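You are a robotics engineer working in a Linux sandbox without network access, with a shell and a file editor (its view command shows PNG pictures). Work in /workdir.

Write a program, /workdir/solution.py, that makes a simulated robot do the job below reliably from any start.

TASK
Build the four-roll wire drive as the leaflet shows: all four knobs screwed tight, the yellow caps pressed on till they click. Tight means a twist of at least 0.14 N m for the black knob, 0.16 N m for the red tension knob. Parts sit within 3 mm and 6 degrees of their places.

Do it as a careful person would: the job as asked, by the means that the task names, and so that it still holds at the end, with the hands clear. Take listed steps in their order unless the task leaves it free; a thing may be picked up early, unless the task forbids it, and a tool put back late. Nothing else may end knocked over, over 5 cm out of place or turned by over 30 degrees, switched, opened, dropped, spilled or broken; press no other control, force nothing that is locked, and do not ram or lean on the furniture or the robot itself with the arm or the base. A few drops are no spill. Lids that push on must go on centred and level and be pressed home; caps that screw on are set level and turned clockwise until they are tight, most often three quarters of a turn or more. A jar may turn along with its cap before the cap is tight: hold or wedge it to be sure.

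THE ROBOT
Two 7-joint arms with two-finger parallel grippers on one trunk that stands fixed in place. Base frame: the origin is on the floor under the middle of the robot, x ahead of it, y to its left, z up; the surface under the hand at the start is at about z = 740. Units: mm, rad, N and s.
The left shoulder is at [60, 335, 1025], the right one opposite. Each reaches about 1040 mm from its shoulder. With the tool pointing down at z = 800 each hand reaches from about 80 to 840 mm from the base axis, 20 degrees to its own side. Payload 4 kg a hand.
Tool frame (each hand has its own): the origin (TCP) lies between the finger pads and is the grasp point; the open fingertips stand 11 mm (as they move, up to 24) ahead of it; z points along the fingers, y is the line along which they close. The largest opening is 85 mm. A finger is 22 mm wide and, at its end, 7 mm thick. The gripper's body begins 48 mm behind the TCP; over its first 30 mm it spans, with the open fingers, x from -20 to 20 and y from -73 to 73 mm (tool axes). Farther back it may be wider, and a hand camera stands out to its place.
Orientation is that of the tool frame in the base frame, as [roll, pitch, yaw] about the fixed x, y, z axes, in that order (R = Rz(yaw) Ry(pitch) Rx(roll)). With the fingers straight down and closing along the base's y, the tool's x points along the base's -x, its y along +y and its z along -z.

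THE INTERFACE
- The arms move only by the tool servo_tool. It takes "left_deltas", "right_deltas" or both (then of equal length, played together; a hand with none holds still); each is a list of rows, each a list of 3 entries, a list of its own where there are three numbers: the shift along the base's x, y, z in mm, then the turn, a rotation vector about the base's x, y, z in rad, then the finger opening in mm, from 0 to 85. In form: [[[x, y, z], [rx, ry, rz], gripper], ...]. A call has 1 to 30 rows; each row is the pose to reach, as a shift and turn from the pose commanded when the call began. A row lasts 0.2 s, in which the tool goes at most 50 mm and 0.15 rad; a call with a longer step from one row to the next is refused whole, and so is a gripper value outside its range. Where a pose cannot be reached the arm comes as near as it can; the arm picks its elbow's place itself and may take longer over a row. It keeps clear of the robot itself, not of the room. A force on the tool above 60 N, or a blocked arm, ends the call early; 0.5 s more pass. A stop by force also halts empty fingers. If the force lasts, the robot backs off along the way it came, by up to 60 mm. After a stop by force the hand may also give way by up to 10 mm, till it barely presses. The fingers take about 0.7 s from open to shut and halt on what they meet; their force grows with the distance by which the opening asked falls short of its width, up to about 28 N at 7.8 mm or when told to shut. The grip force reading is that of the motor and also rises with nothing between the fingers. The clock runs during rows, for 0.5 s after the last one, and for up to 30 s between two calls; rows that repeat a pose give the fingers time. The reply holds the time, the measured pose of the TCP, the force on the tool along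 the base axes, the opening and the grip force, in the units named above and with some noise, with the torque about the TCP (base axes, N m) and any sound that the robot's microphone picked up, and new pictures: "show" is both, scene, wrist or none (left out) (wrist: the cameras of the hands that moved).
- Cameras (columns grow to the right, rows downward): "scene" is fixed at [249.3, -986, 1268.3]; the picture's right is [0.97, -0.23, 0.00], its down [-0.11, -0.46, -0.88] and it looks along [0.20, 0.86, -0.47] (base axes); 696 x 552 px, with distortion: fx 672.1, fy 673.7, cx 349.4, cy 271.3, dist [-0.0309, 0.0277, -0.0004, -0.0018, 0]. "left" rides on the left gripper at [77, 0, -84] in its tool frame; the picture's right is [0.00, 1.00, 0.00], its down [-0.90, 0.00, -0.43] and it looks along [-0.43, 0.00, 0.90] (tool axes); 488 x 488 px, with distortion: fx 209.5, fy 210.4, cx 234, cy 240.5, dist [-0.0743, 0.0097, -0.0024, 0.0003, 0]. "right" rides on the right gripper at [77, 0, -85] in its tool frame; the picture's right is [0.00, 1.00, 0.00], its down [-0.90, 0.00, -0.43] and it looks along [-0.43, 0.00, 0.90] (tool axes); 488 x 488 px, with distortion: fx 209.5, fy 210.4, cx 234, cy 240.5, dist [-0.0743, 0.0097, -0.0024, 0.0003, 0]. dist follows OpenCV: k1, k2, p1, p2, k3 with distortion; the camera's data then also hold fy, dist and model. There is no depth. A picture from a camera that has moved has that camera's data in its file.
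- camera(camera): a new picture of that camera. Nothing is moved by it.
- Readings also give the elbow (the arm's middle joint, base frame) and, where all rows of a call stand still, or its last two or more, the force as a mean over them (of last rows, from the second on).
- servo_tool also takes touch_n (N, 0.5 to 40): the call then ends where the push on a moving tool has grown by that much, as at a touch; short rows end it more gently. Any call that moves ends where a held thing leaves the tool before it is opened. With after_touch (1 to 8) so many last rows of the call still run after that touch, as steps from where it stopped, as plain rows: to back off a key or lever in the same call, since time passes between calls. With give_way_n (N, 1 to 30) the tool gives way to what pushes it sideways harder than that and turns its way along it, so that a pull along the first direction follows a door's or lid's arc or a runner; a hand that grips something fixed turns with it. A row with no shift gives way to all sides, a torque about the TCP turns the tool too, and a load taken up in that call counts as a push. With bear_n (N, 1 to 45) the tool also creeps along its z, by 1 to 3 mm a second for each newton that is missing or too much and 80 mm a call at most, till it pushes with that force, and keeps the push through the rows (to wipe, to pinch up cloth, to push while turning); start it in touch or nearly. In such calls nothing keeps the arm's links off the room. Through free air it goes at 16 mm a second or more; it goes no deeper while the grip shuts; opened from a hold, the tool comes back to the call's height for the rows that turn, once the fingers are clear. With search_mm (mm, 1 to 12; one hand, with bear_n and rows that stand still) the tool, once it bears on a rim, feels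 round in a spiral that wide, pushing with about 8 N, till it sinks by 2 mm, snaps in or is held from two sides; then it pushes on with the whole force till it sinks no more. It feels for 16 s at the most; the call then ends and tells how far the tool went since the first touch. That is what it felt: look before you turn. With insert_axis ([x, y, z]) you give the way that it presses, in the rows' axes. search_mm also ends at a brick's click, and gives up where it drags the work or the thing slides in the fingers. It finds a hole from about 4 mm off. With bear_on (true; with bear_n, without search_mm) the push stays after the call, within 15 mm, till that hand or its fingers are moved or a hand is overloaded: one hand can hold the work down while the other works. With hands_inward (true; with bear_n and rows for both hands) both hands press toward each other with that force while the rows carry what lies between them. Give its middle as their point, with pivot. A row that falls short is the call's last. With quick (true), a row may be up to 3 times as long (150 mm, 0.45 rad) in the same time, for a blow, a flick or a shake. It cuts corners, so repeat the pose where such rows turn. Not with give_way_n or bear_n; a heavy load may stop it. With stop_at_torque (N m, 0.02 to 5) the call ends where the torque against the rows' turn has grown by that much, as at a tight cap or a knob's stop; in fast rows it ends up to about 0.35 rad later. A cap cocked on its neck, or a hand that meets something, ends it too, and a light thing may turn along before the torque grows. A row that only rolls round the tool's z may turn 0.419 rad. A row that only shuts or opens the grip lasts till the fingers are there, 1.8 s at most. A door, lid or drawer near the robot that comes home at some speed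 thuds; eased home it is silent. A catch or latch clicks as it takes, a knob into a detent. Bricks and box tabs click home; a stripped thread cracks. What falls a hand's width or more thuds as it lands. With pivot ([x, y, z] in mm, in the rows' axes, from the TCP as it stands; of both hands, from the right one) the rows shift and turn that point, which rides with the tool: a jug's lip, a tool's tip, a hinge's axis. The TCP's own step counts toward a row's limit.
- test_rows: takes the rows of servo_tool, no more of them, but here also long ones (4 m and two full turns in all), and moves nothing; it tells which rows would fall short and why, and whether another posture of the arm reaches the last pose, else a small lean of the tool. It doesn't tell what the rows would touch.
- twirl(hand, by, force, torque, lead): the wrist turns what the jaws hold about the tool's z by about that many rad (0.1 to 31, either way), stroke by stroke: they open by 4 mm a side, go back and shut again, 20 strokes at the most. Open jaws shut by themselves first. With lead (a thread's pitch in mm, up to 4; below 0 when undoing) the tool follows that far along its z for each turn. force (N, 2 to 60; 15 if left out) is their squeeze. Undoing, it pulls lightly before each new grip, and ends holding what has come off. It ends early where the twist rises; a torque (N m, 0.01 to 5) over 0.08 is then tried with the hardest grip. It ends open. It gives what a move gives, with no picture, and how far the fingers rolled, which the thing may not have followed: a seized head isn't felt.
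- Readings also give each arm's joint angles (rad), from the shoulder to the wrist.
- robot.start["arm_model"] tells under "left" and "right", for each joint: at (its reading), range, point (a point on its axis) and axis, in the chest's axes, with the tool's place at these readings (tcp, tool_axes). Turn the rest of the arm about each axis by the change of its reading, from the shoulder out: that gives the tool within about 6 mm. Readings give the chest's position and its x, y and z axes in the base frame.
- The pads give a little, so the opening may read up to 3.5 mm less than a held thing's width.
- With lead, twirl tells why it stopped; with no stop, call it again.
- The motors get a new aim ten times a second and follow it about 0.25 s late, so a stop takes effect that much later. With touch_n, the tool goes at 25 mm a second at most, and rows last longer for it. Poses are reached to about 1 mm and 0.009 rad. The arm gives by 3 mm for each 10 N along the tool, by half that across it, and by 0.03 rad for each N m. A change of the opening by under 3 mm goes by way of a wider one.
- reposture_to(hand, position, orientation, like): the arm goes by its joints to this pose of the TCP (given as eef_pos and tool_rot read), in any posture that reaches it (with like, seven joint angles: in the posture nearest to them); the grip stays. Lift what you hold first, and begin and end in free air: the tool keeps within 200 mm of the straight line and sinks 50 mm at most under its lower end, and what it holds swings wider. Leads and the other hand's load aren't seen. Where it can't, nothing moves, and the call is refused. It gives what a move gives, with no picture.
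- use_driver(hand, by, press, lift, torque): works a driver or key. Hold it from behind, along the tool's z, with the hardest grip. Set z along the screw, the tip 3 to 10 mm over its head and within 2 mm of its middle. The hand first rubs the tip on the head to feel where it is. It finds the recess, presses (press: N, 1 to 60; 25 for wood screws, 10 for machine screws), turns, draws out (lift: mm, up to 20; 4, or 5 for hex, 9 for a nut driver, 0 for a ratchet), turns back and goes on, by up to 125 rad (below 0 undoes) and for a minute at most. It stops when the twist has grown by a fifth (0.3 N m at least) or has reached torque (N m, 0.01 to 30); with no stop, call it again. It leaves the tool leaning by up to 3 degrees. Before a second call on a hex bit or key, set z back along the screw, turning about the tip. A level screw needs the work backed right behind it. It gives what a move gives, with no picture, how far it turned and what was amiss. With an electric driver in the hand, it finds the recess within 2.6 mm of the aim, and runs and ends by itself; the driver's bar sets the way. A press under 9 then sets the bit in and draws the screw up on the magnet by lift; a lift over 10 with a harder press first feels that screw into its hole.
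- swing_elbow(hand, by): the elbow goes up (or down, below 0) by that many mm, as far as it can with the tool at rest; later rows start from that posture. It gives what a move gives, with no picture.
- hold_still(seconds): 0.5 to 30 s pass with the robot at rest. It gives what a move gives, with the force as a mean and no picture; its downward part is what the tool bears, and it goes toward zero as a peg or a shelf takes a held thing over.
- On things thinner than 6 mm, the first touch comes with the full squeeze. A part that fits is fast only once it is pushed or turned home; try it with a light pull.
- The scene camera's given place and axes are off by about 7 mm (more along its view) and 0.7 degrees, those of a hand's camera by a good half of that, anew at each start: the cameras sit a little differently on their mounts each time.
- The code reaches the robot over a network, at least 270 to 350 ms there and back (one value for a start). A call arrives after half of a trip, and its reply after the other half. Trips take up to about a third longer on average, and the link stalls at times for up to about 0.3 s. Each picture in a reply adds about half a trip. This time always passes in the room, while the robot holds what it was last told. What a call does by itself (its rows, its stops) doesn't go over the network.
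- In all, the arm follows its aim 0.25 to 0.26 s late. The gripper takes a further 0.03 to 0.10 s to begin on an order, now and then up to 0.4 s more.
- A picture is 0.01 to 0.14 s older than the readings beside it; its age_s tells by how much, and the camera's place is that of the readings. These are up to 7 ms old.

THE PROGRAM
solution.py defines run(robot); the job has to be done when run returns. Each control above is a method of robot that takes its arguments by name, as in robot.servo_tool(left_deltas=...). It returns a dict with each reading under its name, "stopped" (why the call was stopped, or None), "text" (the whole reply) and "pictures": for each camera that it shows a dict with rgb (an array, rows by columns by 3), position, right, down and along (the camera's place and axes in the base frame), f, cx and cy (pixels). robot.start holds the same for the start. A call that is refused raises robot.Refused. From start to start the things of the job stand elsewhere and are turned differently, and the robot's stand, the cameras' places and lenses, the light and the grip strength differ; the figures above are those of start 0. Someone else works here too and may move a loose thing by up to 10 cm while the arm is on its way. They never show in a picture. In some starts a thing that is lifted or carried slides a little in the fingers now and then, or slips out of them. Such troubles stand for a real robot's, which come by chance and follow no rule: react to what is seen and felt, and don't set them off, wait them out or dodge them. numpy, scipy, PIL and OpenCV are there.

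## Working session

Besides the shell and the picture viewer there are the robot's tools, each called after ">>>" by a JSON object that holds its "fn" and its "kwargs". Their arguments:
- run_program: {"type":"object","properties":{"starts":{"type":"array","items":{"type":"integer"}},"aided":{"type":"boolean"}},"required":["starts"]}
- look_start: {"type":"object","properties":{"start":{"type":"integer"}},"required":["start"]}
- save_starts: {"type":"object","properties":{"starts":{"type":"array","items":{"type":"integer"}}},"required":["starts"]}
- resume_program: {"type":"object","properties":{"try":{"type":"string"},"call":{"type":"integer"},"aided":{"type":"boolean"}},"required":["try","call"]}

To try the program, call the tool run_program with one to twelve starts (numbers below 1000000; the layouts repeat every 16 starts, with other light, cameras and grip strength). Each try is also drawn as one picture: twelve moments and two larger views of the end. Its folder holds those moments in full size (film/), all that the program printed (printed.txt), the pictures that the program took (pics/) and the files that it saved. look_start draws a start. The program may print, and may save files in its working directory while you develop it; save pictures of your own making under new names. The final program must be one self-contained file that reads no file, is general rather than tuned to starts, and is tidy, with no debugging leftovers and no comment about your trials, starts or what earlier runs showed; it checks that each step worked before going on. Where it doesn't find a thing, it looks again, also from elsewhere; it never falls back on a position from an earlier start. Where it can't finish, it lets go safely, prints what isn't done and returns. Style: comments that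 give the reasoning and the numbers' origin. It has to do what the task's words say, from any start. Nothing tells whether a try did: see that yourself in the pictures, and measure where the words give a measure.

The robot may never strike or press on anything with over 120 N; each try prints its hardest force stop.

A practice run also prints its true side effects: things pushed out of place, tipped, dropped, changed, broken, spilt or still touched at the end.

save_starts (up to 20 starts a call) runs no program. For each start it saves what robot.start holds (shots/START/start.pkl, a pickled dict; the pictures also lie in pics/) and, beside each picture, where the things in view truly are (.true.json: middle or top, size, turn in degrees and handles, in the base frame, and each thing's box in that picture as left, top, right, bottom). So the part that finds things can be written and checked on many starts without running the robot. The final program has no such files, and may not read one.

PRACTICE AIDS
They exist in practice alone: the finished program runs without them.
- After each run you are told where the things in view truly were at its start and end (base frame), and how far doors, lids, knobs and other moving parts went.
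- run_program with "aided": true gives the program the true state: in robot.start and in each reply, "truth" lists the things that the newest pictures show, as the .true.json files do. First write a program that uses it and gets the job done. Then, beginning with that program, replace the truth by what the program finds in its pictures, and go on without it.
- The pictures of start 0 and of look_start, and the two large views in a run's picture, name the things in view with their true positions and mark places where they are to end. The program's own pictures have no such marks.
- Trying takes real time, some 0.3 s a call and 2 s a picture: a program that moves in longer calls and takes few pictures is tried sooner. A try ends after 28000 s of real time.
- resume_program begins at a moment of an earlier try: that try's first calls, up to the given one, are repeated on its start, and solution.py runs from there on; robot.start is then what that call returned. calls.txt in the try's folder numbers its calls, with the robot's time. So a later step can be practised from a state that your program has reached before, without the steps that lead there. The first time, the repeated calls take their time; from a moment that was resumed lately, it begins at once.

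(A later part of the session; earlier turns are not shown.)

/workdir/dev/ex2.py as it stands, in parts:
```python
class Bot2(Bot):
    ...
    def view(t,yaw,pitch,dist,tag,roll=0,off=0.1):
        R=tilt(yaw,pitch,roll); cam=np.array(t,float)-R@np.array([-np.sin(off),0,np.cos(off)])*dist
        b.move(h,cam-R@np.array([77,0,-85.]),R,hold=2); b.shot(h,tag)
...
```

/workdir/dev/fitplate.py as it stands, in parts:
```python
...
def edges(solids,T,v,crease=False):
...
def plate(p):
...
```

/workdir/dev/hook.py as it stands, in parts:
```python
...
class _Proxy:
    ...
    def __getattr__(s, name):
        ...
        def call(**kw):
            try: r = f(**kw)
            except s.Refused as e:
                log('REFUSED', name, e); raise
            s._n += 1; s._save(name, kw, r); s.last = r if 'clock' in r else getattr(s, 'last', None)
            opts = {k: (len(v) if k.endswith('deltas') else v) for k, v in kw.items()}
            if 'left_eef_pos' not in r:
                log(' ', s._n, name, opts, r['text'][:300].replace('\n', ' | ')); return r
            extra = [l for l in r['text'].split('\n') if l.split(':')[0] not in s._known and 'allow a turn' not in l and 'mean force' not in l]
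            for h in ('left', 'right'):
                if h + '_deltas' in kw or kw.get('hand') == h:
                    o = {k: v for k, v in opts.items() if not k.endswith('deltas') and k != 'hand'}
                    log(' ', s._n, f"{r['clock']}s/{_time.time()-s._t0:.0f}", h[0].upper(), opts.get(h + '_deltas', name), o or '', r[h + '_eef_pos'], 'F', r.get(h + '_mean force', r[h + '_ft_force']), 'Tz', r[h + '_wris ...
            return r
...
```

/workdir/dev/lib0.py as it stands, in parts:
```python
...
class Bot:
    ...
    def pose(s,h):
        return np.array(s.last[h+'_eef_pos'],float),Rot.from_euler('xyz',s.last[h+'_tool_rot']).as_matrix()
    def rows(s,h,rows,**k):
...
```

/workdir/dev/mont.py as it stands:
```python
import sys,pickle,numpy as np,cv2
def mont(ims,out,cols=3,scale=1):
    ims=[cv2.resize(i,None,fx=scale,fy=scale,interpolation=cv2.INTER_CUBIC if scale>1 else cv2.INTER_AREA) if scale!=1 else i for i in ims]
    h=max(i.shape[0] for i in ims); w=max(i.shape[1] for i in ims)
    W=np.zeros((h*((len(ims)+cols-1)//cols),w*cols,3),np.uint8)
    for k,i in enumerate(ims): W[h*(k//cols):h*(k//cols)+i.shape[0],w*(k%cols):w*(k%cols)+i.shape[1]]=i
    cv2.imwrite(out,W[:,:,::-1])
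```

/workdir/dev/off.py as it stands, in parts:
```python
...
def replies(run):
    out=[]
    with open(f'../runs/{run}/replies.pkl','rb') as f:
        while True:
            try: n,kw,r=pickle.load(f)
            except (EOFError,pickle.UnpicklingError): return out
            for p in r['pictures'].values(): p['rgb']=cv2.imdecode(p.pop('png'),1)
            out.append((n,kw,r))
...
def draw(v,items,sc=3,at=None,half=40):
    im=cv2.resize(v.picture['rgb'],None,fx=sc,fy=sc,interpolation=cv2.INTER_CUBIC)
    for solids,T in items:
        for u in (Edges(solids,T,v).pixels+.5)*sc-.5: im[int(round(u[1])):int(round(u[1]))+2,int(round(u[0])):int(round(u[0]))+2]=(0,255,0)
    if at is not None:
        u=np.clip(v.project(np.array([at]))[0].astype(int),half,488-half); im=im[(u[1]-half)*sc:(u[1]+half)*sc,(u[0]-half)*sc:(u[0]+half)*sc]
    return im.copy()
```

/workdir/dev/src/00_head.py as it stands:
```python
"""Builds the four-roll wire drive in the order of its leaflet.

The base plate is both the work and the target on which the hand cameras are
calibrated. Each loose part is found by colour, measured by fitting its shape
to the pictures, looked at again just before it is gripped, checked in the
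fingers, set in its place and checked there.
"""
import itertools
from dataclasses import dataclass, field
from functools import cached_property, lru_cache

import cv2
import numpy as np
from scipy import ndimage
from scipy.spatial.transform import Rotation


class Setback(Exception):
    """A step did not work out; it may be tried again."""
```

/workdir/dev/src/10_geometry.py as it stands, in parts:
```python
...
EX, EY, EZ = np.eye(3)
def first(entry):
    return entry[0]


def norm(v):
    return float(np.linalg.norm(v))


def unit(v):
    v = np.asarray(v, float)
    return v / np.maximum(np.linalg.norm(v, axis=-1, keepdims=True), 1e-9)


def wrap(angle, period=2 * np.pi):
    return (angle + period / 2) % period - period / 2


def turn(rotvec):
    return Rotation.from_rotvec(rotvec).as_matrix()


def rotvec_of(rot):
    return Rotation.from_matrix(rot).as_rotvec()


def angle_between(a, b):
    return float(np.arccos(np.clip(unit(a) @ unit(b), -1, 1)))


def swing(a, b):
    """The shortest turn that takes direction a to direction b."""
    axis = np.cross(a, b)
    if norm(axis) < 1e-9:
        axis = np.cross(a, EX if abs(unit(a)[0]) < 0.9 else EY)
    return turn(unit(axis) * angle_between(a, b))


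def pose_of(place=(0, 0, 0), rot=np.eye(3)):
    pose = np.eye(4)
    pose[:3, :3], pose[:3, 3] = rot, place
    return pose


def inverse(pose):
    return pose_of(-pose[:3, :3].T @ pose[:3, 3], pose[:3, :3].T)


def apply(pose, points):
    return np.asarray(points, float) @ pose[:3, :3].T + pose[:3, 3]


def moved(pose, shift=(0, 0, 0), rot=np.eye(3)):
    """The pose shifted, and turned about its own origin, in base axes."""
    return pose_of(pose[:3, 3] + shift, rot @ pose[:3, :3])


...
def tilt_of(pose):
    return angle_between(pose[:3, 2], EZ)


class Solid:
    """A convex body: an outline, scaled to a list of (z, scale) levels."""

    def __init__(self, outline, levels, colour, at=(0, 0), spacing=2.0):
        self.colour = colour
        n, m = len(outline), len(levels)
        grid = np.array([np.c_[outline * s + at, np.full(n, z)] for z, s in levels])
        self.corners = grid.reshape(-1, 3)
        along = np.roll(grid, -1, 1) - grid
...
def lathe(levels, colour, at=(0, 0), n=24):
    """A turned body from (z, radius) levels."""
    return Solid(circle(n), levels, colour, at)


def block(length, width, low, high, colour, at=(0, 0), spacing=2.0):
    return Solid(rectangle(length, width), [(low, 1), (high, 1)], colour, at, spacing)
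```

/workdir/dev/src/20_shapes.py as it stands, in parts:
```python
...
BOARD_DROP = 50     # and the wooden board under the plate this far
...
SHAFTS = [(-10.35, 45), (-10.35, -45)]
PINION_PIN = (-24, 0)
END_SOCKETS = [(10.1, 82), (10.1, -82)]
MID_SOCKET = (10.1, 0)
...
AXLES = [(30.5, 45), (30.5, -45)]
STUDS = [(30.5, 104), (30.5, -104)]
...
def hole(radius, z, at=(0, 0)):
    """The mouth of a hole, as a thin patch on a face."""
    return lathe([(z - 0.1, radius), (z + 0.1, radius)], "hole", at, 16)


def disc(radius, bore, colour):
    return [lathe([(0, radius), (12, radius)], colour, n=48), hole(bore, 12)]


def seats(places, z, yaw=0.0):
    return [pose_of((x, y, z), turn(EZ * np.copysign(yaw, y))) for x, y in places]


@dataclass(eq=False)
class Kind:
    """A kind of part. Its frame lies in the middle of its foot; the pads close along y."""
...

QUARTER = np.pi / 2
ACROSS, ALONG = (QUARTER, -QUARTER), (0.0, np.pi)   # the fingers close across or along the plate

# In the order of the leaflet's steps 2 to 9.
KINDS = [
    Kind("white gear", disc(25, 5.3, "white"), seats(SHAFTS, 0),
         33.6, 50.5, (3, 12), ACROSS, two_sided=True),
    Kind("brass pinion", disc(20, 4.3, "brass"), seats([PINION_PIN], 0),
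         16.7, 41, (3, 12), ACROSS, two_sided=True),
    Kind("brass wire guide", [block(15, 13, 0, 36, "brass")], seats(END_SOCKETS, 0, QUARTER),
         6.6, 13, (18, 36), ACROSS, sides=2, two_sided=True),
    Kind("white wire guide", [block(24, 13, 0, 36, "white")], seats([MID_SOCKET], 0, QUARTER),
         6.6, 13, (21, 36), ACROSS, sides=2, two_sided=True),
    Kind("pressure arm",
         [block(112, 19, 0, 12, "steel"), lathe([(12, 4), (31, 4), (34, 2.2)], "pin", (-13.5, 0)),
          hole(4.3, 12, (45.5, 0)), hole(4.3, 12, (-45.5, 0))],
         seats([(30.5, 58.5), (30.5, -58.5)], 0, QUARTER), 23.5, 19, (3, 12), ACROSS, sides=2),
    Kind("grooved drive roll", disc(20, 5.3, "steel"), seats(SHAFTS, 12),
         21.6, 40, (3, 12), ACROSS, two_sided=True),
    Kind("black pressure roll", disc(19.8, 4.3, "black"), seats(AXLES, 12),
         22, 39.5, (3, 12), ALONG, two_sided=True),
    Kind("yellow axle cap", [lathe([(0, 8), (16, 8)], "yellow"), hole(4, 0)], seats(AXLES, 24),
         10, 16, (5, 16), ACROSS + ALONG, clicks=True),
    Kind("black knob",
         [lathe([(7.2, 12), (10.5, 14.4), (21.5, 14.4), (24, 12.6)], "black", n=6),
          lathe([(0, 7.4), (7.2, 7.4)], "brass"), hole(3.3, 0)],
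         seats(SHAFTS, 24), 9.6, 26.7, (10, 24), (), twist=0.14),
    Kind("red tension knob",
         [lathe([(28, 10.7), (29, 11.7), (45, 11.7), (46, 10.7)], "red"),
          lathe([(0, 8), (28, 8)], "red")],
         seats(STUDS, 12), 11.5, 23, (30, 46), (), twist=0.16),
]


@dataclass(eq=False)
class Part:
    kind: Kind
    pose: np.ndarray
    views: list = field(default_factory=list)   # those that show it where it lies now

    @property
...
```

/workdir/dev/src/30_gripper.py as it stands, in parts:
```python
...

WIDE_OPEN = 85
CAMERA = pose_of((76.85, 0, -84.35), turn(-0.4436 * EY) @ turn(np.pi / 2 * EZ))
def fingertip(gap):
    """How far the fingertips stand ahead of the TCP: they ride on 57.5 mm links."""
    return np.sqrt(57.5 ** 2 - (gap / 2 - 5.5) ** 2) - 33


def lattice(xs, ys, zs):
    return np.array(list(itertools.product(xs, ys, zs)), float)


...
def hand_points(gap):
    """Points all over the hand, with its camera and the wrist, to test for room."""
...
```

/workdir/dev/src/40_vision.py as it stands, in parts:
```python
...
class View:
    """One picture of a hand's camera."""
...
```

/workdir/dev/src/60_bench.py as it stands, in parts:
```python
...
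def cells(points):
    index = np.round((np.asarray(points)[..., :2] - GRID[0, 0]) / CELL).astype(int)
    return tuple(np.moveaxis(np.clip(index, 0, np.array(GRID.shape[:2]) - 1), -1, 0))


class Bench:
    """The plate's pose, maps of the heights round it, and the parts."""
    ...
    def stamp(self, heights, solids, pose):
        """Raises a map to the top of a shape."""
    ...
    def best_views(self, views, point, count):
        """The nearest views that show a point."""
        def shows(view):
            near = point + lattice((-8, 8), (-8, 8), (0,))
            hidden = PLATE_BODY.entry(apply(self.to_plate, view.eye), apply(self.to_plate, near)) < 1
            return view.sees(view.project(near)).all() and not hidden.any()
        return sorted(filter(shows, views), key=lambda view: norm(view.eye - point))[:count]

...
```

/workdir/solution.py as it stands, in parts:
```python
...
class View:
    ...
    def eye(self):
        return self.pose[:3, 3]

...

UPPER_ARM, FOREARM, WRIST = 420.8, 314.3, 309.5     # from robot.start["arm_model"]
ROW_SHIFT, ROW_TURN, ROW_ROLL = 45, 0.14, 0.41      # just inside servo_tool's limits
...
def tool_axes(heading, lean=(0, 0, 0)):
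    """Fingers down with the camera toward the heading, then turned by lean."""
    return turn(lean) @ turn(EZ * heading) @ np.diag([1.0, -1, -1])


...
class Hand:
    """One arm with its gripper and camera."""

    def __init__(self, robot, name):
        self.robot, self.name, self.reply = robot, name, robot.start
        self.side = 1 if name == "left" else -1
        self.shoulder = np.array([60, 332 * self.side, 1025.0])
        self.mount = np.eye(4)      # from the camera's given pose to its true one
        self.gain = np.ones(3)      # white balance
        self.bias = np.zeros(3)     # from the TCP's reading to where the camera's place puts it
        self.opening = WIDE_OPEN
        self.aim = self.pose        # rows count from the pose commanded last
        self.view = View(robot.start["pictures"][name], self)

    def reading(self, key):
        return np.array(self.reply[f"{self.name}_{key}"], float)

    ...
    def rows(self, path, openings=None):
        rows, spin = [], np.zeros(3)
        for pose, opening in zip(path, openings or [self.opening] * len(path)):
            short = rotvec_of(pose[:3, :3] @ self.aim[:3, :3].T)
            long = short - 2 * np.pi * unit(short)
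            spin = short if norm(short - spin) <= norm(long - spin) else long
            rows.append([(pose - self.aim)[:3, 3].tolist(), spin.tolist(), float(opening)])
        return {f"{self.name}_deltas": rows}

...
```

```bash
cd /workdir/dev; python3 - <<'E'
import re
s=open('src/20_shapes.py').read()
a=s.index('@dataclass(eq=False)\nclass Kind'); b=s.index('@dataclass(eq=False)\nclass Part')
new='''QUARTER = np.pi / 2
ACROSS, ALONG = (QUARTER, -QUARTER), (0.0, np.pi)   # headings at which the pads close along x, y


@dataclass(eq=False)
class Handle:
    """Where a part may be gripped."""
    width: float        # between the pads
    band: tuple         # from the fingertips up to its top: the heights that the pads touch
    headings: tuple = ()    # of the hand, in the part's frame; any will do if it is round
    at: tuple = (0, 0)
    floor: float = 0    # what the fingers must stay above


@dataclass(eq=False)
class Kind:
    """A kind of part. Its frame lies in the middle of its foot."""
    name: str
    solids: list
    handles: list
    seats: list         # where parts of this kind end, in the plate's frame
    entry: float        # how far over its seat it first meets its pin or socket
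    headings: tuple     # of the hand over the seat, at which the fingers miss the neighbours
    drop: float = 0     # how far it slides home by itself, since a neighbour stops the fingers
    period: float = 0   # the turn about z after which it is as before; 0 if it is round
    two_sided: bool = False     # either end may be up
    clicks: bool = False
    twist: float = 0.0          # N m, from the task

    @cached_property
    def points(self):
        """Points along all its edges."""
        return np.vstack([np.vstack([solid.corners, solid.points])
                          for solid in self.solids if solid.colour != "hole"])

    @cached_property
    def middle(self):
        return EZ * self.points[:, 2].max() / 2


# In the order of the leaflet's steps 2 to 9.
KINDS = [
    Kind("white gear", disc(25, 5.3, "white"), [Handle(50.3, (3, 12))],
         seats(SHAFTS, 0), 33.6, ACROSS, two_sided=True),
    Kind("brass pinion", disc(20, 4.3, "brass"), [Handle(41, (3, 12))],
         seats([PINION_PIN], 0), 16.7, ACROSS, drop=5, two_sided=True),
    Kind("brass wire guide", [block(15, 13, 0, 36, "brass")],
         [Handle(13.3, (18, 36), ALONG), Handle(15.3, (18, 36), ACROSS)],
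         seats(END_SOCKETS, 0, QUARTER), 6.6, ACROSS + ALONG, period=np.pi, two_sided=True),
    Kind("white wire guide", [block(24, 13, 0, 36, "white")],
         [Handle(13.3, (21, 36), ALONG), Handle(24.3, (21, 36), ACROSS)],
         seats([MID_SOCKET], 0, QUARTER), 6.6, ACROSS + ALONG, period=np.pi, two_sided=True),
    Kind("pressure arm",
         [block(112, 19, 0, 12, "steel"), lathe([(12, 4), (31, 4), (34, 2.2)], "pin", (-13.5, 0)),
          hole(4.3, 12, (45.5, 0)), hole(4.3, 12, (-45.5, 0))],
         [Handle(19, (3, 12), ALONG), Handle(8, (15, 31), at=(-13.5, 0), floor=12)],
         seats([(30.5, 58.5), (30.5, -58.5)], 0, QUARTER), 23.5, ACROSS, drop=10, period=2 * np.pi),
    Kind("grooved drive roll", disc(20, 5.3, "steel"), [Handle(40, (3, 12))],
         seats(SHAFTS, 12), 21.6, ACROSS, two_sided=True),
    Kind("black pressure roll", disc(19.8, 4.3, "black"), [Handle(39.3, (3, 12))],
         seats(AXLES, 12), 22, ALONG, drop=5, two_sided=True),
    Kind("yellow axle cap", [lathe([(0, 8), (16, 8)], "yellow"), hole(4, 0)], [Handle(16, (6, 16))],
         seats(AXLES, 24), 10, ACROSS + ALONG, clicks=True),
    Kind("black knob",
         [lathe([(7.2, 12), (10.5, 14.4), (21.5, 14.4), (24, 12.6)], "black", n=6),
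          lathe([(0, 7.4), (7.2, 7.4)], "brass"), hole(3.3, 0)], [Handle(26.7, (10, 24))],
         seats(SHAFTS, 24), 9.6, (), twist=0.14),
    Kind("red tension knob",
         [lathe([(28, 10.7), (29, 11.7), (45, 11.7), (46, 10.7)], "red"),
          lathe([(0, 8), (28, 8)], "red")], [Handle(22.8, (30, 46))],
         seats(STUDS, 12), 11.5, (), twist=0.16),
]


'''
open('src/20_shapes.py','w').write(s[:a]+new+s[b:])
E
cat > src/50_hand.py <<'E'
# ----------------------------------------------------------------- the arms

UPPER_ARM, FOREARM, WRIST = 420.8, 314.3, 309.5     # from robot.start["arm_model"]
ROW_SHIFT, ROW_TURN, ROW_ROLL = 45, 0.14, 0.41      # just inside servo_tool's limits
MAX_ROWS = 30
MAX_ROLL = 2.7      # the last joint's range, less what the elbow's swing may use up


def tool_axes(heading, lean=(0, 0, 0)):
    """Fingers down with the camera toward the heading, then turned by lean."""
    return turn(lean) @ turn(EZ * heading) @ np.diag([1.0, -1, -1])


def paced(way, stride=ROW_SHIFT):
    """A pose for each row along a way of (place, lean, heading); it starts and ends gently."""
    shifts, leans, rolls = (np.linalg.norm(part, axis=1)
                            for part in np.split(np.diff(way, axis=0), (3, 6), axis=1))
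    rows = np.r_[0, np.cumsum(np.maximum(shifts / stride, (leans + rolls) / ROW_TURN))]
    count = int(np.ceil(rows[-1] + 1.5))
    steps = np.minimum(1, np.minimum(np.arange(1, count + 1) / 2, np.arange(count, 0, -1) / 3))
    times = np.cumsum(steps) / steps.sum() * rows[-1]
    stops = np.column_stack([np.interp(times, rows, column) for column in np.transpose(way)])
    return [pose_at(stop) for stop in stops]


def pose_at(stop):
    return pose_of(stop[:3], tool_axes(stop[6], stop[3:6]))


@dataclass
class Load:
    """A part in the fingers."""
    part: Part
    handle: Handle
    grip: np.ndarray    # the tool's pose in the part's frame


class Hand:
    """One arm with its gripper and camera."""

    def __init__(self, robot, name):
        self.robot, self.name, self.reply = robot, name, robot.start
        self.side = 1 if name == "left" else -1
        self.shoulder = np.array([60, 332 * self.side, 1025.0])
        self.mount = np.eye(4)      # from the camera's given pose to its true one
        self.gain = np.ones(3)      # white balance
        self.bias = np.zeros(3)     # from the TCP's reading to where the camera's place puts it
        self.opening = WIDE_OPEN
        self.load = None
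        self.aim = self.pose        # rows count from the pose commanded last
        self.view = View(robot.start["pictures"][name], self)

    def reading(self, key):
        return np.array(self.reply[f"{self.name}_{key}"], float)

    @property
    def pose(self):
        rot = Rotation.from_euler("xyz", self.reading("tool_rot")).as_matrix()
        return pose_of(self.reading("eef_pos") + self.bias, rot)

    @property
    def gap(self):
        return float(self.reading("finger_gap"))

    def stance(self, pose):
        """With the elbow up: the wrist's distance and bearing, and its three joints' angles."""
        wrist = apply(pose, -WRIST * EZ) - self.shoulder
        reach, bearing = norm(wrist), np.arctan2(wrist[1], wrist[0])
        corner = (FOREARM ** 2 + reach ** 2 - UPPER_ARM ** 2) / (2 * FOREARM * reach)
        pitch = np.arccos(wrist[2] / reach) + np.arccos(np.clip(corner, -1, 1))
        rot = (turn(EZ * bearing) @ turn(EY * pitch)).T @ pose[:3, :3]
        return (reach, bearing, np.arctan2(rot[1, 2], rot[0, 2]), angle_between(rot[:, 2], EZ),
                np.arctan2(rot[2, 1], rot[2, 0]))

    def strain(self, pose):
        """0 for an easy pose, more near a limit of the arm or near the trunk, inf beyond."""
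        reach, _, swivel, bend, roll = self.stance(pose)
        wrist, camera = apply(pose, [-WRIST * EZ, CAMERA[:3, 3]])
        spare = np.array([(reach - 275) / 40, (720 - reach) / 40, (1.7 - abs(swivel)) / 0.5,
                          (bend - 0.2) / 0.3, (1.98 - bend) / 0.25, (MAX_ROLL - abs(roll)) / 0.3,
                          (wrist[0] - 200) / 80, (camera[0] - 170) / 60])
        return np.inf if spare.min() < 0 else np.maximum(1 - spare, 0).sum()

    def span(self, start, end):
        """Two poses as (place, lean, heading), to turn the way which the last joint allows."""
        ends = []
        for pose in (start, end):
            _, bearing, _, _, roll = self.stance(pose)
            lean = swing(-EZ, pose[:3, 2])
            heading = bearing + roll + wrap(yaw_of(lean.T @ pose[:3, :3]) - bearing - roll)
            ends.append(np.r_[pose[:3, 3], rotvec_of(lean), heading])
        change = wrap(ends[1][6] - ends[0][6])
        if abs(change) < 0.3 and norm((end - start)[:3, 3]) < 100:
            ends[1][6] = ends[0][6] + change
        return np.array(ends)

    def line(self, start, end, stride=ROW_SHIFT):
        return paced(self.span(start, end), stride)

    def rows(self, path):
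        rows, spin = [], np.zeros(3)
        for pose in path:
            short = rotvec_of(pose[:3, :3] @ self.aim[:3, :3].T)
            long = short - 2 * np.pi * unit(short)
            spin = short if norm(short - spin) <= norm(long - spin) else long
            rows.append([(pose - self.aim)[:3, 3].tolist(), spin.tolist(), float(self.opening)])
        return {f"{self.name}_deltas": rows}

    def take(self, reply, aim):
        """Notes a reply, and keeps track of the pose that the robot is aiming at.

        A stop or a pose out of reach resets that aim. The arm follows it within
        about 1 mm and 0.009 rad, so whatever is off by more is an error of the aim.
        """
        self.reply = reply
        if self.name in reply.get("pictures", ()):
            self.view = View(reply["pictures"][self.name], self)
            bias = self.view.tool[:3, 3] - self.reading("eef_pos")
            aim, self.bias = moved(aim, bias - self.bias), bias
        off = np.r_[(self.pose - aim)[:3, 3], rotvec_of(self.pose[:3, :3] @ aim[:3, :3].T)]
        play = np.repeat([1.2, 0.009], 3)
        if reply["stopped"]:
            play *= (np.abs(off) < 2 * play) * ("measured one" not in reply["stopped"])
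        off -= np.clip(off, -play, play)
        self.aim = moved(aim, off[:3], turn(off[3:]))

    def follow(self, path, **options):
        return play({self: path}, **options)

    def move(self, goal, stride=ROW_SHIFT, **options):
        return self.follow(self.line(self.aim, goal, stride), **options)


def play(paths, show=None, **options):
    """Takes hands along their paths together. Gives the reason if that was stopped."""
    length = max(map(len, paths.values()))
    for start in range(0, length, MAX_ROWS):
        steps = range(start, min(start + MAX_ROWS, length))
        pieces = {hand: [path[min(step, len(path) - 1)] for step in steps]
                  for hand, path in paths.items()}
        if show and steps.stop == length:
            options["show"] = show
        for hand, piece in pieces.items():
            options.update(hand.rows(piece))
        reply = hand.robot.servo_tool(**options)
        for hand, piece in pieces.items():
            hand.take(reply, piece[-1])
        if reply["stopped"]:
            return reply["stopped"]
    return None


E
python3 - <<'E'
s=open('/workdir/dev/src/10_geometry.py').read()
s=s.replace('''class Solid:''','''def yaw_of(pose):
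    return np.arctan2(pose[1, 0], pose[0, 0])


def apart(a, b):
    """How far two poses differ: in place (mm) and in turn (rad)."""
    return np.array([norm((a - b)[:3, 3]), norm(rotvec_of(a[:3, :3] @ b[:3, :3].T))])


class Solid:''')
open('/workdir/dev/src/10_geometry.py','w').write(s)
E
cat > src/70_plan.py <<'E'
# ----------------------------------------------------------------- planning

HOVER = 50              # over a grip, for the last look: the fingers then clear the tallest part
LEANS = np.radians([0, 15, -15, 30, -30, 45, -45, 60, -60, 120, -120, 135, -135, 150, -150])
TURNS = np.arange(24) * np.pi / 12
FIRST_STROKE = 4.0      # rad that a knob is turned before the fingers first let go of it


@dataclass(order=True)
class Move:
    """A way to grip a part, and where to take it."""
    cost: float         # about the rows that it takes, with more for each risk
    hand: Hand = field(compare=False)
    load: Load = field(compare=False)
    grasp: np.ndarray = field(compare=False)    # the tool's pose when it grips
    opening: float = field(compare=False)
    release: np.ndarray = field(compare=False, default=None)    # and when it lets go
    direct: bool = field(compare=False, default=False)          # that is at the seat

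    @property
    def hover(self):
        return moved(self.grasp, way_out(self.grasp) * HOVER)


def way_out(tool):
    """The direction nearest to upward in which the pads can slide off a part."""
    return unit(EZ - tool[2, 1] * tool[:3, 1])


def grip_on(handle, heading, lean):
    """The tool's pose in a part's frame, leaned about the line along which the pads close."""
    rot = turn(EZ * heading) @ tool_axes(0, EY * lean)
    tip = np.r_[handle.at, np.mean(handle.band)] + rot[:, 2] * np.ptp(handle.band) / 2
    tip[2] = max(tip[2], handle.floor + 2 + PAD_WIDTH / 2 * abs(np.sin(lean)))
    return pose_of(tip - rot[:, 2] * fingertip(handle.width), rot)


def overlap(handle, grip):
    """Along how many mm the pads touch a handle."""
    x, _, z = apply(inverse(grip), lattice(*np.c_[handle.at,], np.arange(*handle.band, 0.5))).T
    return 0.5 * np.sum((np.abs(x) < PAD_WIDTH / 2) & (z < fingertip(handle.width)))


class Planner:
    """Finds grips, places and ways among what stands on the bench, one part aside."""

    def __init__(self, bench, aside=None):
        self.bench, self.heights, self.widened = bench, bench.fixed.copy(), {}
        for part in bench.loose + bench.fitted:
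            if part is not aside:
                bench.stamp(self.heights, part.kind.solids, part.pose)

    def lift(self, pose, points, margin):
        """How far points at a pose must rise to clear all that is within margin of them."""
        if margin not in self.widened:
            shape = cv2.getStructuringElement(cv2.MORPH_ELLIPSE, (2 * margin // CELL + 1,) * 2)
            self.widened[margin] = cv2.dilate(np.float32(self.heights), shape)
        local = apply(self.bench.to_plate @ pose, points)
        return (self.widened[margin][cells(local)] - local[:, 2]).max()

    def route(self, hand, goal):
        """Poses that go straight up, over everything and straight down to the goal."""
        points = hand_points(round(max(hand.opening, hand.gap)))
        if hand.load:
            points = np.vstack([points, apply(inverse(hand.load.grip), hand.load.part.kind.points)])
        ends = hand.span(hand.aim, goal)
        way = np.linspace(*ends, 40)
        # A part may have been moved since it was seen, so allow for the tallest anywhere.
        floor = self.bench.plate[2, 3] - BOARD_DROP + HOVER
        for stop in way:
            pose = pose_at(stop)
            wrist = apply(pose, -WRIST * EZ) - hand.shoulder    # the elbow folds to 275 mm at most
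            folded = np.sqrt(280 ** 2 - norm(wrist[:2]) ** 2) - wrist[2] if norm(wrist) < 280 else 0
            stop[2] += max(0, folded, self.lift(pose, points, 20) + 12,
                           floor - apply(pose, points)[:, 2].min())
        for _ in range(500):    # like a string pulled taut over the obstacles
            way[1:-1, 2] = np.maximum(way[1:-1, 2], (way[:-2, 2] + way[2:, 2]) / 2)
        rise, fall = (paced(leg, 35) if abs(leg[1][2] - leg[0][2]) > 8 else [pose_at(leg[1])]
                      for leg in ([ends[0], way[0]], [way[-1], ends[1]]))
        return rise + paced(way) + fall

    def room(self, grasp, handle):
        """How to make room for the fingers at a grasp: (cost, grasp, opening), cheapest first."""
        for spare, margin, cost in ((12, 6, 0), (10, 2, 10), (6, 2, 25)):
            opening = round(handle.width + spare)
            points = np.vstack([hand_points(opening), hand_points(round(handle.width))])
            out = way_out(grasp)
            lift = max(self.lift(moved(grasp, out * way), points, margin) for way in (0, 25, HOVER))
            yield cost, moved(grasp, out * max(0, lift + 2) / out[2]), opening

    def grips(self, part, hands, leans):
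        """The moves, as yet without a place to go, that grip a part where it lies."""
        kind, poses, found = part.kind, [part.pose], []
        if kind.two_sided and tilt_of(part.pose) > 1:
            poses.append(part.pose @ pose_of(2 * kind.middle, turn(EY * np.pi)))
        for pose, (rank, handle), lean in itertools.product(poses, enumerate(kind.handles), leans):
            x, y, _ = pose[:3, :3].T @ (EZ if 0.05 < tilt_of(pose) < np.pi - 0.05 else EX)
            for heading in handle.headings or np.arctan2(y, x) + TURNS:
                tool = pose @ grip_on(handle, heading, lean)
                if tool[2, 2] > -0.45 or lean and abs(tool[2, 1]) > 0.2:
                    continue
                options = []
                for cost, grasp, opening in self.room(tool, handle):
                    touching = overlap(handle, inverse(pose) @ grasp)
                    if touching >= 4:
                        options.append((cost + 300 / touching + 15 * rank, grasp, opening))
                for hand, (cost, grasp, opening) in itertools.product(hands, sorted(options, key=first)[:1]):
                    cost += 20 * (hand.strain(grasp) + 1 + grasp[2, 2])
                    if cost < np.inf:
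                        load = Load(part, handle, inverse(pose) @ grasp)
                        found.append(Move(cost + rows_between(hand, hand.aim, grasp), hand, load, grasp, opening))
        return sorted(found)

    def direct(self, grips, seat):
        """The moves that take a part straight to its seat."""
        for move in grips:
            hand, kind, grip = move.hand, move.load.part.kind, move.load.grip
            x, y, _ = seat[:3, 3] - hand.shoulder
            wound_up = np.arctan2(y, x) + FIRST_STROKE / 2 - yaw_of(seat)
            for heading in kind.headings or (wound_up,):
                spin = heading + yaw_of(self.bench.plate) - yaw_of(seat @ grip)
                if kind.period:
                    if abs(wrap(spin, kind.period)) > 0.15:
                        continue
                    spin -= wrap(spin, kind.period)
                release = moved(seat, rot=turn(EZ * spin)) @ grip
                cost = 20 * hand.strain(moved(release, EZ * HOVER)) + 20 * hand.strain(release)
                if cost < np.inf:
                    cost += move.cost + rows_between(hand, move.grasp, release)
                    yield replace(move, cost=cost, release=release, direct=True)

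    def spots(self, kind, near):
        """Free places on the board for a part, nearest first."""
        free = ndimage.distance_transform_edt(self.heights == -BOARD_DROP) * CELL
        needed = np.linalg.norm(kind.points - kind.middle, axis=1).max() + 8
        places, free = GRID[::15, ::15].reshape(-1, 2), free[::15, ::15].ravel()
        places = apply(self.bench.plate, np.c_[places, np.full(len(places), -BOARD_DROP)])
        costs = np.linalg.norm(places - near, axis=1) - 10 * np.minimum(free - needed, 20)
        return [places[i] for i in np.argsort(costs) if free[i] >= needed]

    def releases(self, move, spot, tilts):
        """The moves that set a gripped part down on a spot, tilted about the closing line."""
        hand, load = move.hand, move.load
        x, y, _ = load.grip[:3, 1]
        found = []
        for tilt, yaw in itertools.product(tilts, TURNS[::2]):
            rot = turn(EZ * yaw) @ turn(EY * tilt) @ turn(EZ * np.arctan2(x, y))
            foot = EZ * (load.part.kind.points @ rot[2]).min() + rot @ load.part.kind.middle * (1, 1, 0)
            release = pose_of(spot - foot, rot) @ load.grip
            strain = hand.strain(release) if release[2, 2] < -0.35 else np.inf
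            if strain < np.inf:
                fall = max(0, self.lift(release, hand_points(move.opening), 8) + 1)
                if fall < (6 if tilt else 2):       # what is laid down cannot topple
                    cost = 20 * (strain + 1 + release[2, 2]) + rows_between(hand, move.grasp, release)
                    found.append(replace(move, cost=move.cost + cost, release=moved(release, EZ * fall)))
        return sorted(found)

    def by_way(self, grips, spots, tilts=(0,)):
        """For each grip that has any, the best moves to the first few spots that will do."""
        for move in grips:
            if any((turn(EY * tilt) @ turn(EZ * np.arctan2(*move.load.grip[:2, 1]))
                    @ move.load.grip[:3, 2])[2] < -0.35 for tilt in tilts):
                options = (self.releases(move, spot, tilts) for spot in spots)
                yield from map(first, itertools.islice(filter(None, options), 4))

    def plan(self, part, seat, hands, failed):
        """The next move for a part: to its seat, else upright to a spot from which that works.

        A part that stands on its head is laid on its side first, since the hand
        cannot lean by much more than 60 degrees over the bench.
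        """
        def untried(grips):
            return sorted(replace(move, cost=move.cost + 100 * sum(
                hand is move.hand and all(apart(grasp, move.grasp) < (10, 0.4))
                for hand, grasp in failed)) for move in grips)

        def serves(spot):
            return any(max(hand.strain(pose_of(place + EZ * 60, tool_axes(0)))
                           for place in (spot - EZ * 40, seat[:3, 3])) < 0.8 for hand in hands)

        best = min(self.direct(untried(self.grips(part, hands, LEANS[:1])), seat), default=None)
        if best and best.cost < 200:
            return best
        grips = untried(self.grips(part, hands, LEANS))
        spots = self.spots(part.kind, (part.middle + seat[:3, 3]) / 2)
        handy = list(filter(serves, spots))
        options = list(itertools.islice(self.by_way(grips, handy), 16))
        if best:
            options.append(replace(best, cost=best.cost - 80))      # it saves a second grip
        if options:
            return min(options)
        for move in sorted(itertools.islice(self.by_way(grips, spots, (QUARTER, -QUARTER)), 40)):
            laid = Part(part.kind, move.release @ inverse(move.load.grip))
            if any(self.by_way(self.grips(laid, hands, LEANS), handy)):
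                return move
        raise Setback("there is no room to grip it")


def rows_between(hand, start, end):
    change = np.abs(np.diff(hand.span(start, end), axis=0))[0]
    return max(norm(change[:3]) / ROW_SHIFT, (norm(change[3:6]) + change[6]) / ROW_TURN)


E
sed -i 's/^WIDE_OPEN = 85/WIDE_OPEN, PAD_WIDTH = 85, 22/' src/30_gripper.py
sed -i 's/from dataclasses import dataclass, field/from dataclasses import dataclass, field, replace/' src/00_head.py
cat > t_plan.py <<'E'
from off import *
ims0,M=pickle.load(open('mos.pkl','rb'))
PP={**pickle.load(open('parts0.pkl','rb')),**pickle.load(open('parts6.pkl','rb'))}
for s in map(int,sys.argv[1:]):
    hands,views,truth=load(f'007_start{s}'); P,m=M[s]; P=moved(P,EZ*0.4)
    for h,(a,b) in zip(hands,m): h.mount,h.gain=a,b; h.aim=h.pose
    B=Bench(P,views[2:]); B.loose=[Part(KINDS[k],p) for k,p in PP[s]]
    print('==',s,P[:3,3]); T=0; out=[]
    for kind in KINDS:
        for seat in kind.seats:
            seat=P@seat; part=max((p for p in B.loose if p.kind is kind),key=lambda p:p.middle[1])
            for k in range(4):
                t=time.time()
                try: mv=Planner(B,part).plan(part,seat,hands,[])
                except Setback as e: print('  FAIL',kind.name,part.middle,np.degrees(tilt_of(part.pose))); break
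                dt=time.time()-t; T+=dt
                if not mv.direct or mv.cost>100 or k: print(f'  {kind.name:20s}',part.middle.round(),'tilt %.0f'%np.degrees(tilt_of(part.pose)),mv.hand.name,'cost %.0f'%mv.cost,'w',mv.load.handle.width,mv.opening,'ov',overlap(mv.load.handle,mv.load.grip),'lean %.0f %.0f'%(180-np.degrees(tilt_of(mv.grasp)),180-np.degrees(tilt_of(mv.release))),np.array(mv.hand.stance(mv.grasp))[[0,2,3,4]],np.array(mv.hand.stance(mv.release))[[0,2,3,4]],'' if mv.direct else mv.release[:3,3].round(),'%.1fs'%dt)
                part.pose=mv.release@inverse(mv.load.grip); mv.hand.aim=mv.release; out.append(mv.hand.name[0]+'%.0f'%mv.cost)
                if mv.direct: break
            B.loose.remove(part); B.fitted.append(part)
    print(' '.join(out),'T %.1f'%T)
E
python3 t_plan.py 0 1 2 3 4 5 > o1.txt 2>&1 & python3 t_plan.py 6 7 8 9 10 11 > o2.txt 2>&1; wait; cat o1.txt o2.txt
```

```text
== 0 [485.03 -59.51 799.88]
  black pressure roll  [273.  91. 751.] tilt 17 right cost 62 w 39.3 51 ov 7.0 lean 8 15 [506.87  -0.15   0.8   -0.78] [513.96   0.08   0.97  -0.21] [349.  -7. 777.] 0.2s
  black pressure roll  [345. -10. 756.] tilt 0 right cost 41 w 39.3 51 ov 8.5 lean 0 0 [434.5   -0.     0.56  -0.32] [568.52   0.     0.97  -0.61]  0.1s
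  black knob           [ 272. -198.  754.] tilt 90 left cost 51 w 26.7 39 ov 14.0 lean 30 30 [650.62  -0.42   1.37   0.78] [682.59   0.21   1.64  -0.39] [ 345. -133.  779.] 0.2s
  black knob           [ 345. -130.  764.] tilt 90 right cost 70 w 26.7 39 ov 14.0 lean 30 60 [468.11  -0.37   1.01   0.38] [663.69   0.68   1.74   2.53] [ 562. -262.  775.] 0.3s
  black knob           [ 555. -249.  762.] tilt 0 right cost 34 w 26.7 39 ov 13.5 lean 0 0 [506.6    0.     0.73   1.93] [493.97  -0.     0.86   2.  ]  0.0s
l48 r52 r50 l48 l40 r29 l51 r53 l48 r46 r62 r41 r53 l51 r37 r41 l51 r70 r34 r29 r33 T 1.7
== 1 [ 535.48 -109.49  799.94]
  yellow axle cap      [ 684. -443.  748.] tilt 0 right cost 101 w 16 26 ov 4.0 lean 0 0 [636.2   -0.     1.05  -0.09] [555.5   -0.     0.98  -0.34]  0.0s
l54 r46 l44 r33 r40 r39 r54 r69 r54 r52 r49 r55 r38 r101 r40 r32 r29 r32 T 0.9
== 2 [585.73  40.78 799.86]
l42 r46 l48 l35 r32 l36 l42 r55 r67 r44 l45 r49 l43 r48 l30 r40 l39 r38 T 0.9
== 3 [ 534.58 -159.21  800.17]
  black knob           [311. 135. 753.] tilt 90 right cost 40 w 26.7 39 ov 14.0 lean 30 30 [595.81   0.48   1.19  -0.76] [642.25   0.3    1.45  -0.52] [428.  41. 778.] 0.4s
  black knob           [424.  41. 763.] tilt 90 left cost 103 w 26.7 39 ov 14.0 lean 30 60 [351.86   1.67   0.43  -0.56] [671.55  -0.68   1.77  -2.51] [468.  19. 776.] 0.9s
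  black knob           [454.  11. 762.] tilt 0 right cost 43 w 26.7 39 ov 14.0 lean 0 0 [527.    -0.     0.78   0.33] [532.21  -0.     0.93   2.  ]  0.1s
  black knob           [ 318. -338.  752.] tilt 0 right cost 44 w 26.7 39 ov 14.0 lean 15 15 [345.83  -0.01   0.59   0.01] [425.27   0.04   0.79  -0.07] [ 399. -289.  784.] 0.4s
  black knob           [ 395. -289.  762.] tilt 0 right cost 48 w 26.7 39 ov 13.5 lean 0 0 [344.32   0.     0.39   0.14] [502.22   0.     0.87   2.  ]  0.0s
l44 r45 l54 l32 r40 r40 l56 r57 l48 r53 r48 r56 r38 r44 r40 l103 r43 r44 r48 r38 r27 T 2.6
== 4 [584.45  39.67 800.05]
  black knob           [771. 298. 752.] tilt 180 left cost 70 w 26.7 39 ov 12.0 lean 60 30 [616.96  -1.32   1.08  -2.31] [689.84   0.33   1.61  -0.64] [630. 230. 778.] 2.2s
  black knob           [625. 240. 764.] tilt 90 left cost 81 w 26.7 39 ov 14.0 lean 45 45 [461.43  -1.41   0.76  -2.54] [655.79  -0.6    1.53   0.73] [601. 221. 779.] 0.3s
  black knob           [595. 210. 762.] tilt 0 left cost 31 w 26.7 39 ov 13.5 lean 0 0 [552.67  -0.     0.84   1.27] [588.04   0.     1.05   2.  ]  0.0s
  FAIL black knob [ 746.18 -165.24  752.53] 89.99993299048711
l47 r58 l71 l40 r24 r33 l44 r46 l43 r43 r90 r59 l46 r56 l70 l81 l31 l36 r35 T 3.3
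== 5 [435.09  -9.   800.16]
  black pressure roll  [ 325. -364.  756.] tilt 0 right cost 55 w 39.3 51 ov 7.0 lean 15 15 [341.26   0.24   0.57  -0.3 ] [347.82   0.32   0.57  -0.42] [ 329. -231.  777.] 0.3s
  black pressure roll  [ 325. -229.  756.] tilt 0 left cost 47 w 39.3 51 ov 8.5 lean 0 0 [623.54   0.     1.01   0.61] [573.14   0.     0.98   0.76]  0.1s
  FAIL black knob [592.91 -25.51 752.63] 89.99945375177118
l58 l46 l47 l23 l38 l36 l51 r62 r61 r62 l56 r55 l47 l38 l39 l32 l34 r42 T 1.2
== 6 [434.74  -9.29 800.11]
r46 r42 l58 r24 l45 l66 l63 l65 l47 r48 r46 r55 l46 r46 r69 r39 r29 l45 T 0.9
== 7 [435.34  39.71 800.03]
  grooved drive roll   [227.  43. 752.] tilt 18 right cost 76 w 40 52 ov 5.5 lean 17 30 [505.03   0.03   0.97  -0.64] [673.48   0.02   1.64  -0.03] [300. 128. 777.] 0.2s
  grooved drive roll   [295. 120. 756.] tilt 0 right cost 41 w 40 52 ov 9.0 lean 0 0 [513.02   0.     0.73  -0.04] [567.29   0.     0.97   0.72]  0.1s
  black pressure roll  [224. 281. 751.] tilt 17 right cost 78 w 39.3 51 ov 7.0 lean 8 15 [673.15  -0.09   1.28  -0.88] [672.51   0.23   1.31  -0.94] [330. 240. 777.] 0.4s
  black pressure roll  [326. 240. 756.] tilt 0 right cost 40 w 39.3 51 ov 9.0 lean 0 0 [633.31   0.     1.04  -1.14] [594.39  -0.     1.03  -0.8 ]  0.2s
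  black pressure roll  [ 229. -107.  752.] tilt 20 right cost 74 w 39.3 51 ov 5.5 lean 12 30 [349.48   0.07   0.56  -0.58] [422.76   0.6    0.84  -0.49] [303. -65. 777.] 0.6s
  black pressure roll  [295. -60. 756.] tilt 0 left cost 44 w 39.3 51 ov 9.0 lean 0 0 [461.27  -0.     0.61   1.82] [541.66   0.     0.91   0.69]  0.1s
r53 r45 l53 l31 r29 l36 l67 l57 r76 r41 r62 r78 r40 r74 l44 r41 r45 l35 l30 l33 l28 T 2.2
== 8 [ 434.7  -159.99  800.02]
  brass wire guide     [ 291. -379.  768.] tilt 0 right cost 33 w 13.3 25 ov 18.0 lean 15 15 [326.06  -0.03   0.6    0.04] [325.78   0.02   0.6   -0.02] [ 299. -320.  792.] 0.1s
  brass wire guide     [ 295. -320.  768.] tilt 0 left cost 76 w 13.3 25 ov 17.5 lean 0 0 [697.21  -0.     1.31   1.23] [702.61   0.     1.41  -0.59]  0.0s
  grooved drive roll   [ 230. -245.  753.] tilt 21 left cost 96 w 40 52 ov 5.5 lean 11 30 [658.16  -0.1    1.29   0.96] [612.14   0.39   1.31  -0.65] [ 320. -118.  777.] 0.3s
  grooved drive roll   [ 325. -110.  756.] tilt 0 left cost 50 w 40 52 ov 8.5 lean 0 0 [518.69   0.     0.74  -1.59] [660.32  -0.     1.22  -0.6 ]  0.1s
l45 r50 r76 r69 r33 l76 r46 r63 r50 r46 l96 l50 l50 r57 l58 l52 r40 r63 l41 r25 T 1.5
== 9 [534.54 -10.12 799.97]
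l45 r49 l45 r29 r39 l27 l49 r59 r48 l48 l51 r45 r97 r36 l32 r41 l34 r32 T 0.7
== 10 [435.2   39.57 799.37]
r50 r45 r41 l25 l48 l40 l61 l52 r40 r54 l60 r47 l62 l41 r57 r36 l30 r25 T 0.9
== 11 [ 484.91 -109.29  799.97]
  white gear           [286. 194. 755.] tilt 20 right cost 71 w 50.3 62 ov 7.0 lean 5 15 [564.42  -0.11   0.82  -1.29] [586.1    0.23   1.07  -0.76] [349. 121. 775.] 0.2s
  white gear           [345. 121. 756.] tilt 0 right cost 46 w 50.3 62 ov 9.0 lean 0 0 [537.91  -0.     0.78  -1.79] [505.25  -0.     0.81  -2.14]  0.1s
  FAIL black knob [ 657.9  -482.11  754.38] 89.9995656712424
  red tension knob     [ 294. -288.  773.] tilt 0 right cost 28 w 22.8 35 ov 16.0 lean 15 15 [328.18  -0.11   0.64   0.16] [402.74  -0.12   0.78   0.24] [ 379. -297.  804.] 0.5s
  red tension knob     [ 375. -299.  773.] tilt 0 right cost 38 w 22.8 35 ov 16.0 lean 0 0 [328.92   0.     0.42   0.42] [494.22   0.     0.87   2.  ]  0.1s
r71 r46 r63 r40 r42 r64 r37 r62 r66 l73 r71 l46 r45 l42 r49 l41 l30 r28 r38 T 1.6
```

```bash
cd /workdir/dev; cat > t_v.py <<'E'
from off import *
ims0,M=pickle.load(open('mos.pkl','rb'))
PP={**pickle.load(open('parts0.pkl','rb')),**pickle.load(open('parts6.pkl','rb'))}
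out=[]
for s,at in ((4,(746,-165,752)),(5,(593,-25,752)),(11,(658,-482,754)),(4,(771,298,752)),(1,(684,-443,748))):
    hands,views,truth=load(f'007_start{s}'); P,m=M[s]; P=moved(P,EZ*0.4)
    for h,(a,b) in zip(hands,m): h.mount,h.gain=a,b; h.aim=h.pose
    B=Bench(P,views[2:]); B.loose=[Part(KINDS[k],p) for k,p in PP[s]]
    part=min(B.loose,key=lambda p:norm(p.middle-at)); print(s,part.pose[:3,2],apply(B.to_plate,part.middle),B.foot)
    vs=B.best_views(views,part.middle,3)
    out+=[draw(v,[(part.kind.solids,part.pose)],3,part.middle,45) for v in (vs*3)[:3]]
    H=Planner(B).heights; i,j=cells(apply(B.to_plate,part.middle))
    out.append(cv2.resize(cv2.applyColorMap(np.uint8(np.clip((H[i-45:i+45,j-45:j+45]+70)*3,0,255)),cv2.COLORMAP_JET)[::-1,::-1],None,fx=3,fy=3,interpolation=0))
mont(out,'../pics/a.png',4)
E
python3 t_v.py
```

```text
4 [1.   0.08 0.  ] [ 161.9  -204.78  -47.53] (np.float64(0.10526315789473684), np.float64(190.73684210526315), np.float64(-163.30826384814668), np.float64(263.3869178473956))
5 [ 1.   -0.03  0.  ] [157.81 -16.62 -47.53] (np.float64(0.0), np.float64(192.0), np.float64(-278.0), np.float64(146.0))
11 [ 1.   -0.04  0.  ] [ 172.71 -372.96  -45.6 ] (np.float64(0.017857142857142856), np.float64(200.01785714285714), np.float64(-250.24581857903132), np.float64(173.93655569327362))
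4 [ 0. -0. -1.] [186.62 258.43 -48.  ] (np.float64(0.10526315789473684), np.float64(190.73684210526315), np.float64(-163.30826384814668), np.float64(263.3869178473956))
1 [0. 0. 1.] [ 147.66 -333.42  -52.  ] (np.float64(-0.05357142857142857), np.float64(199.26785714285714), np.float64(-280.0270348065978), np.float64(148.7509885606622))
```

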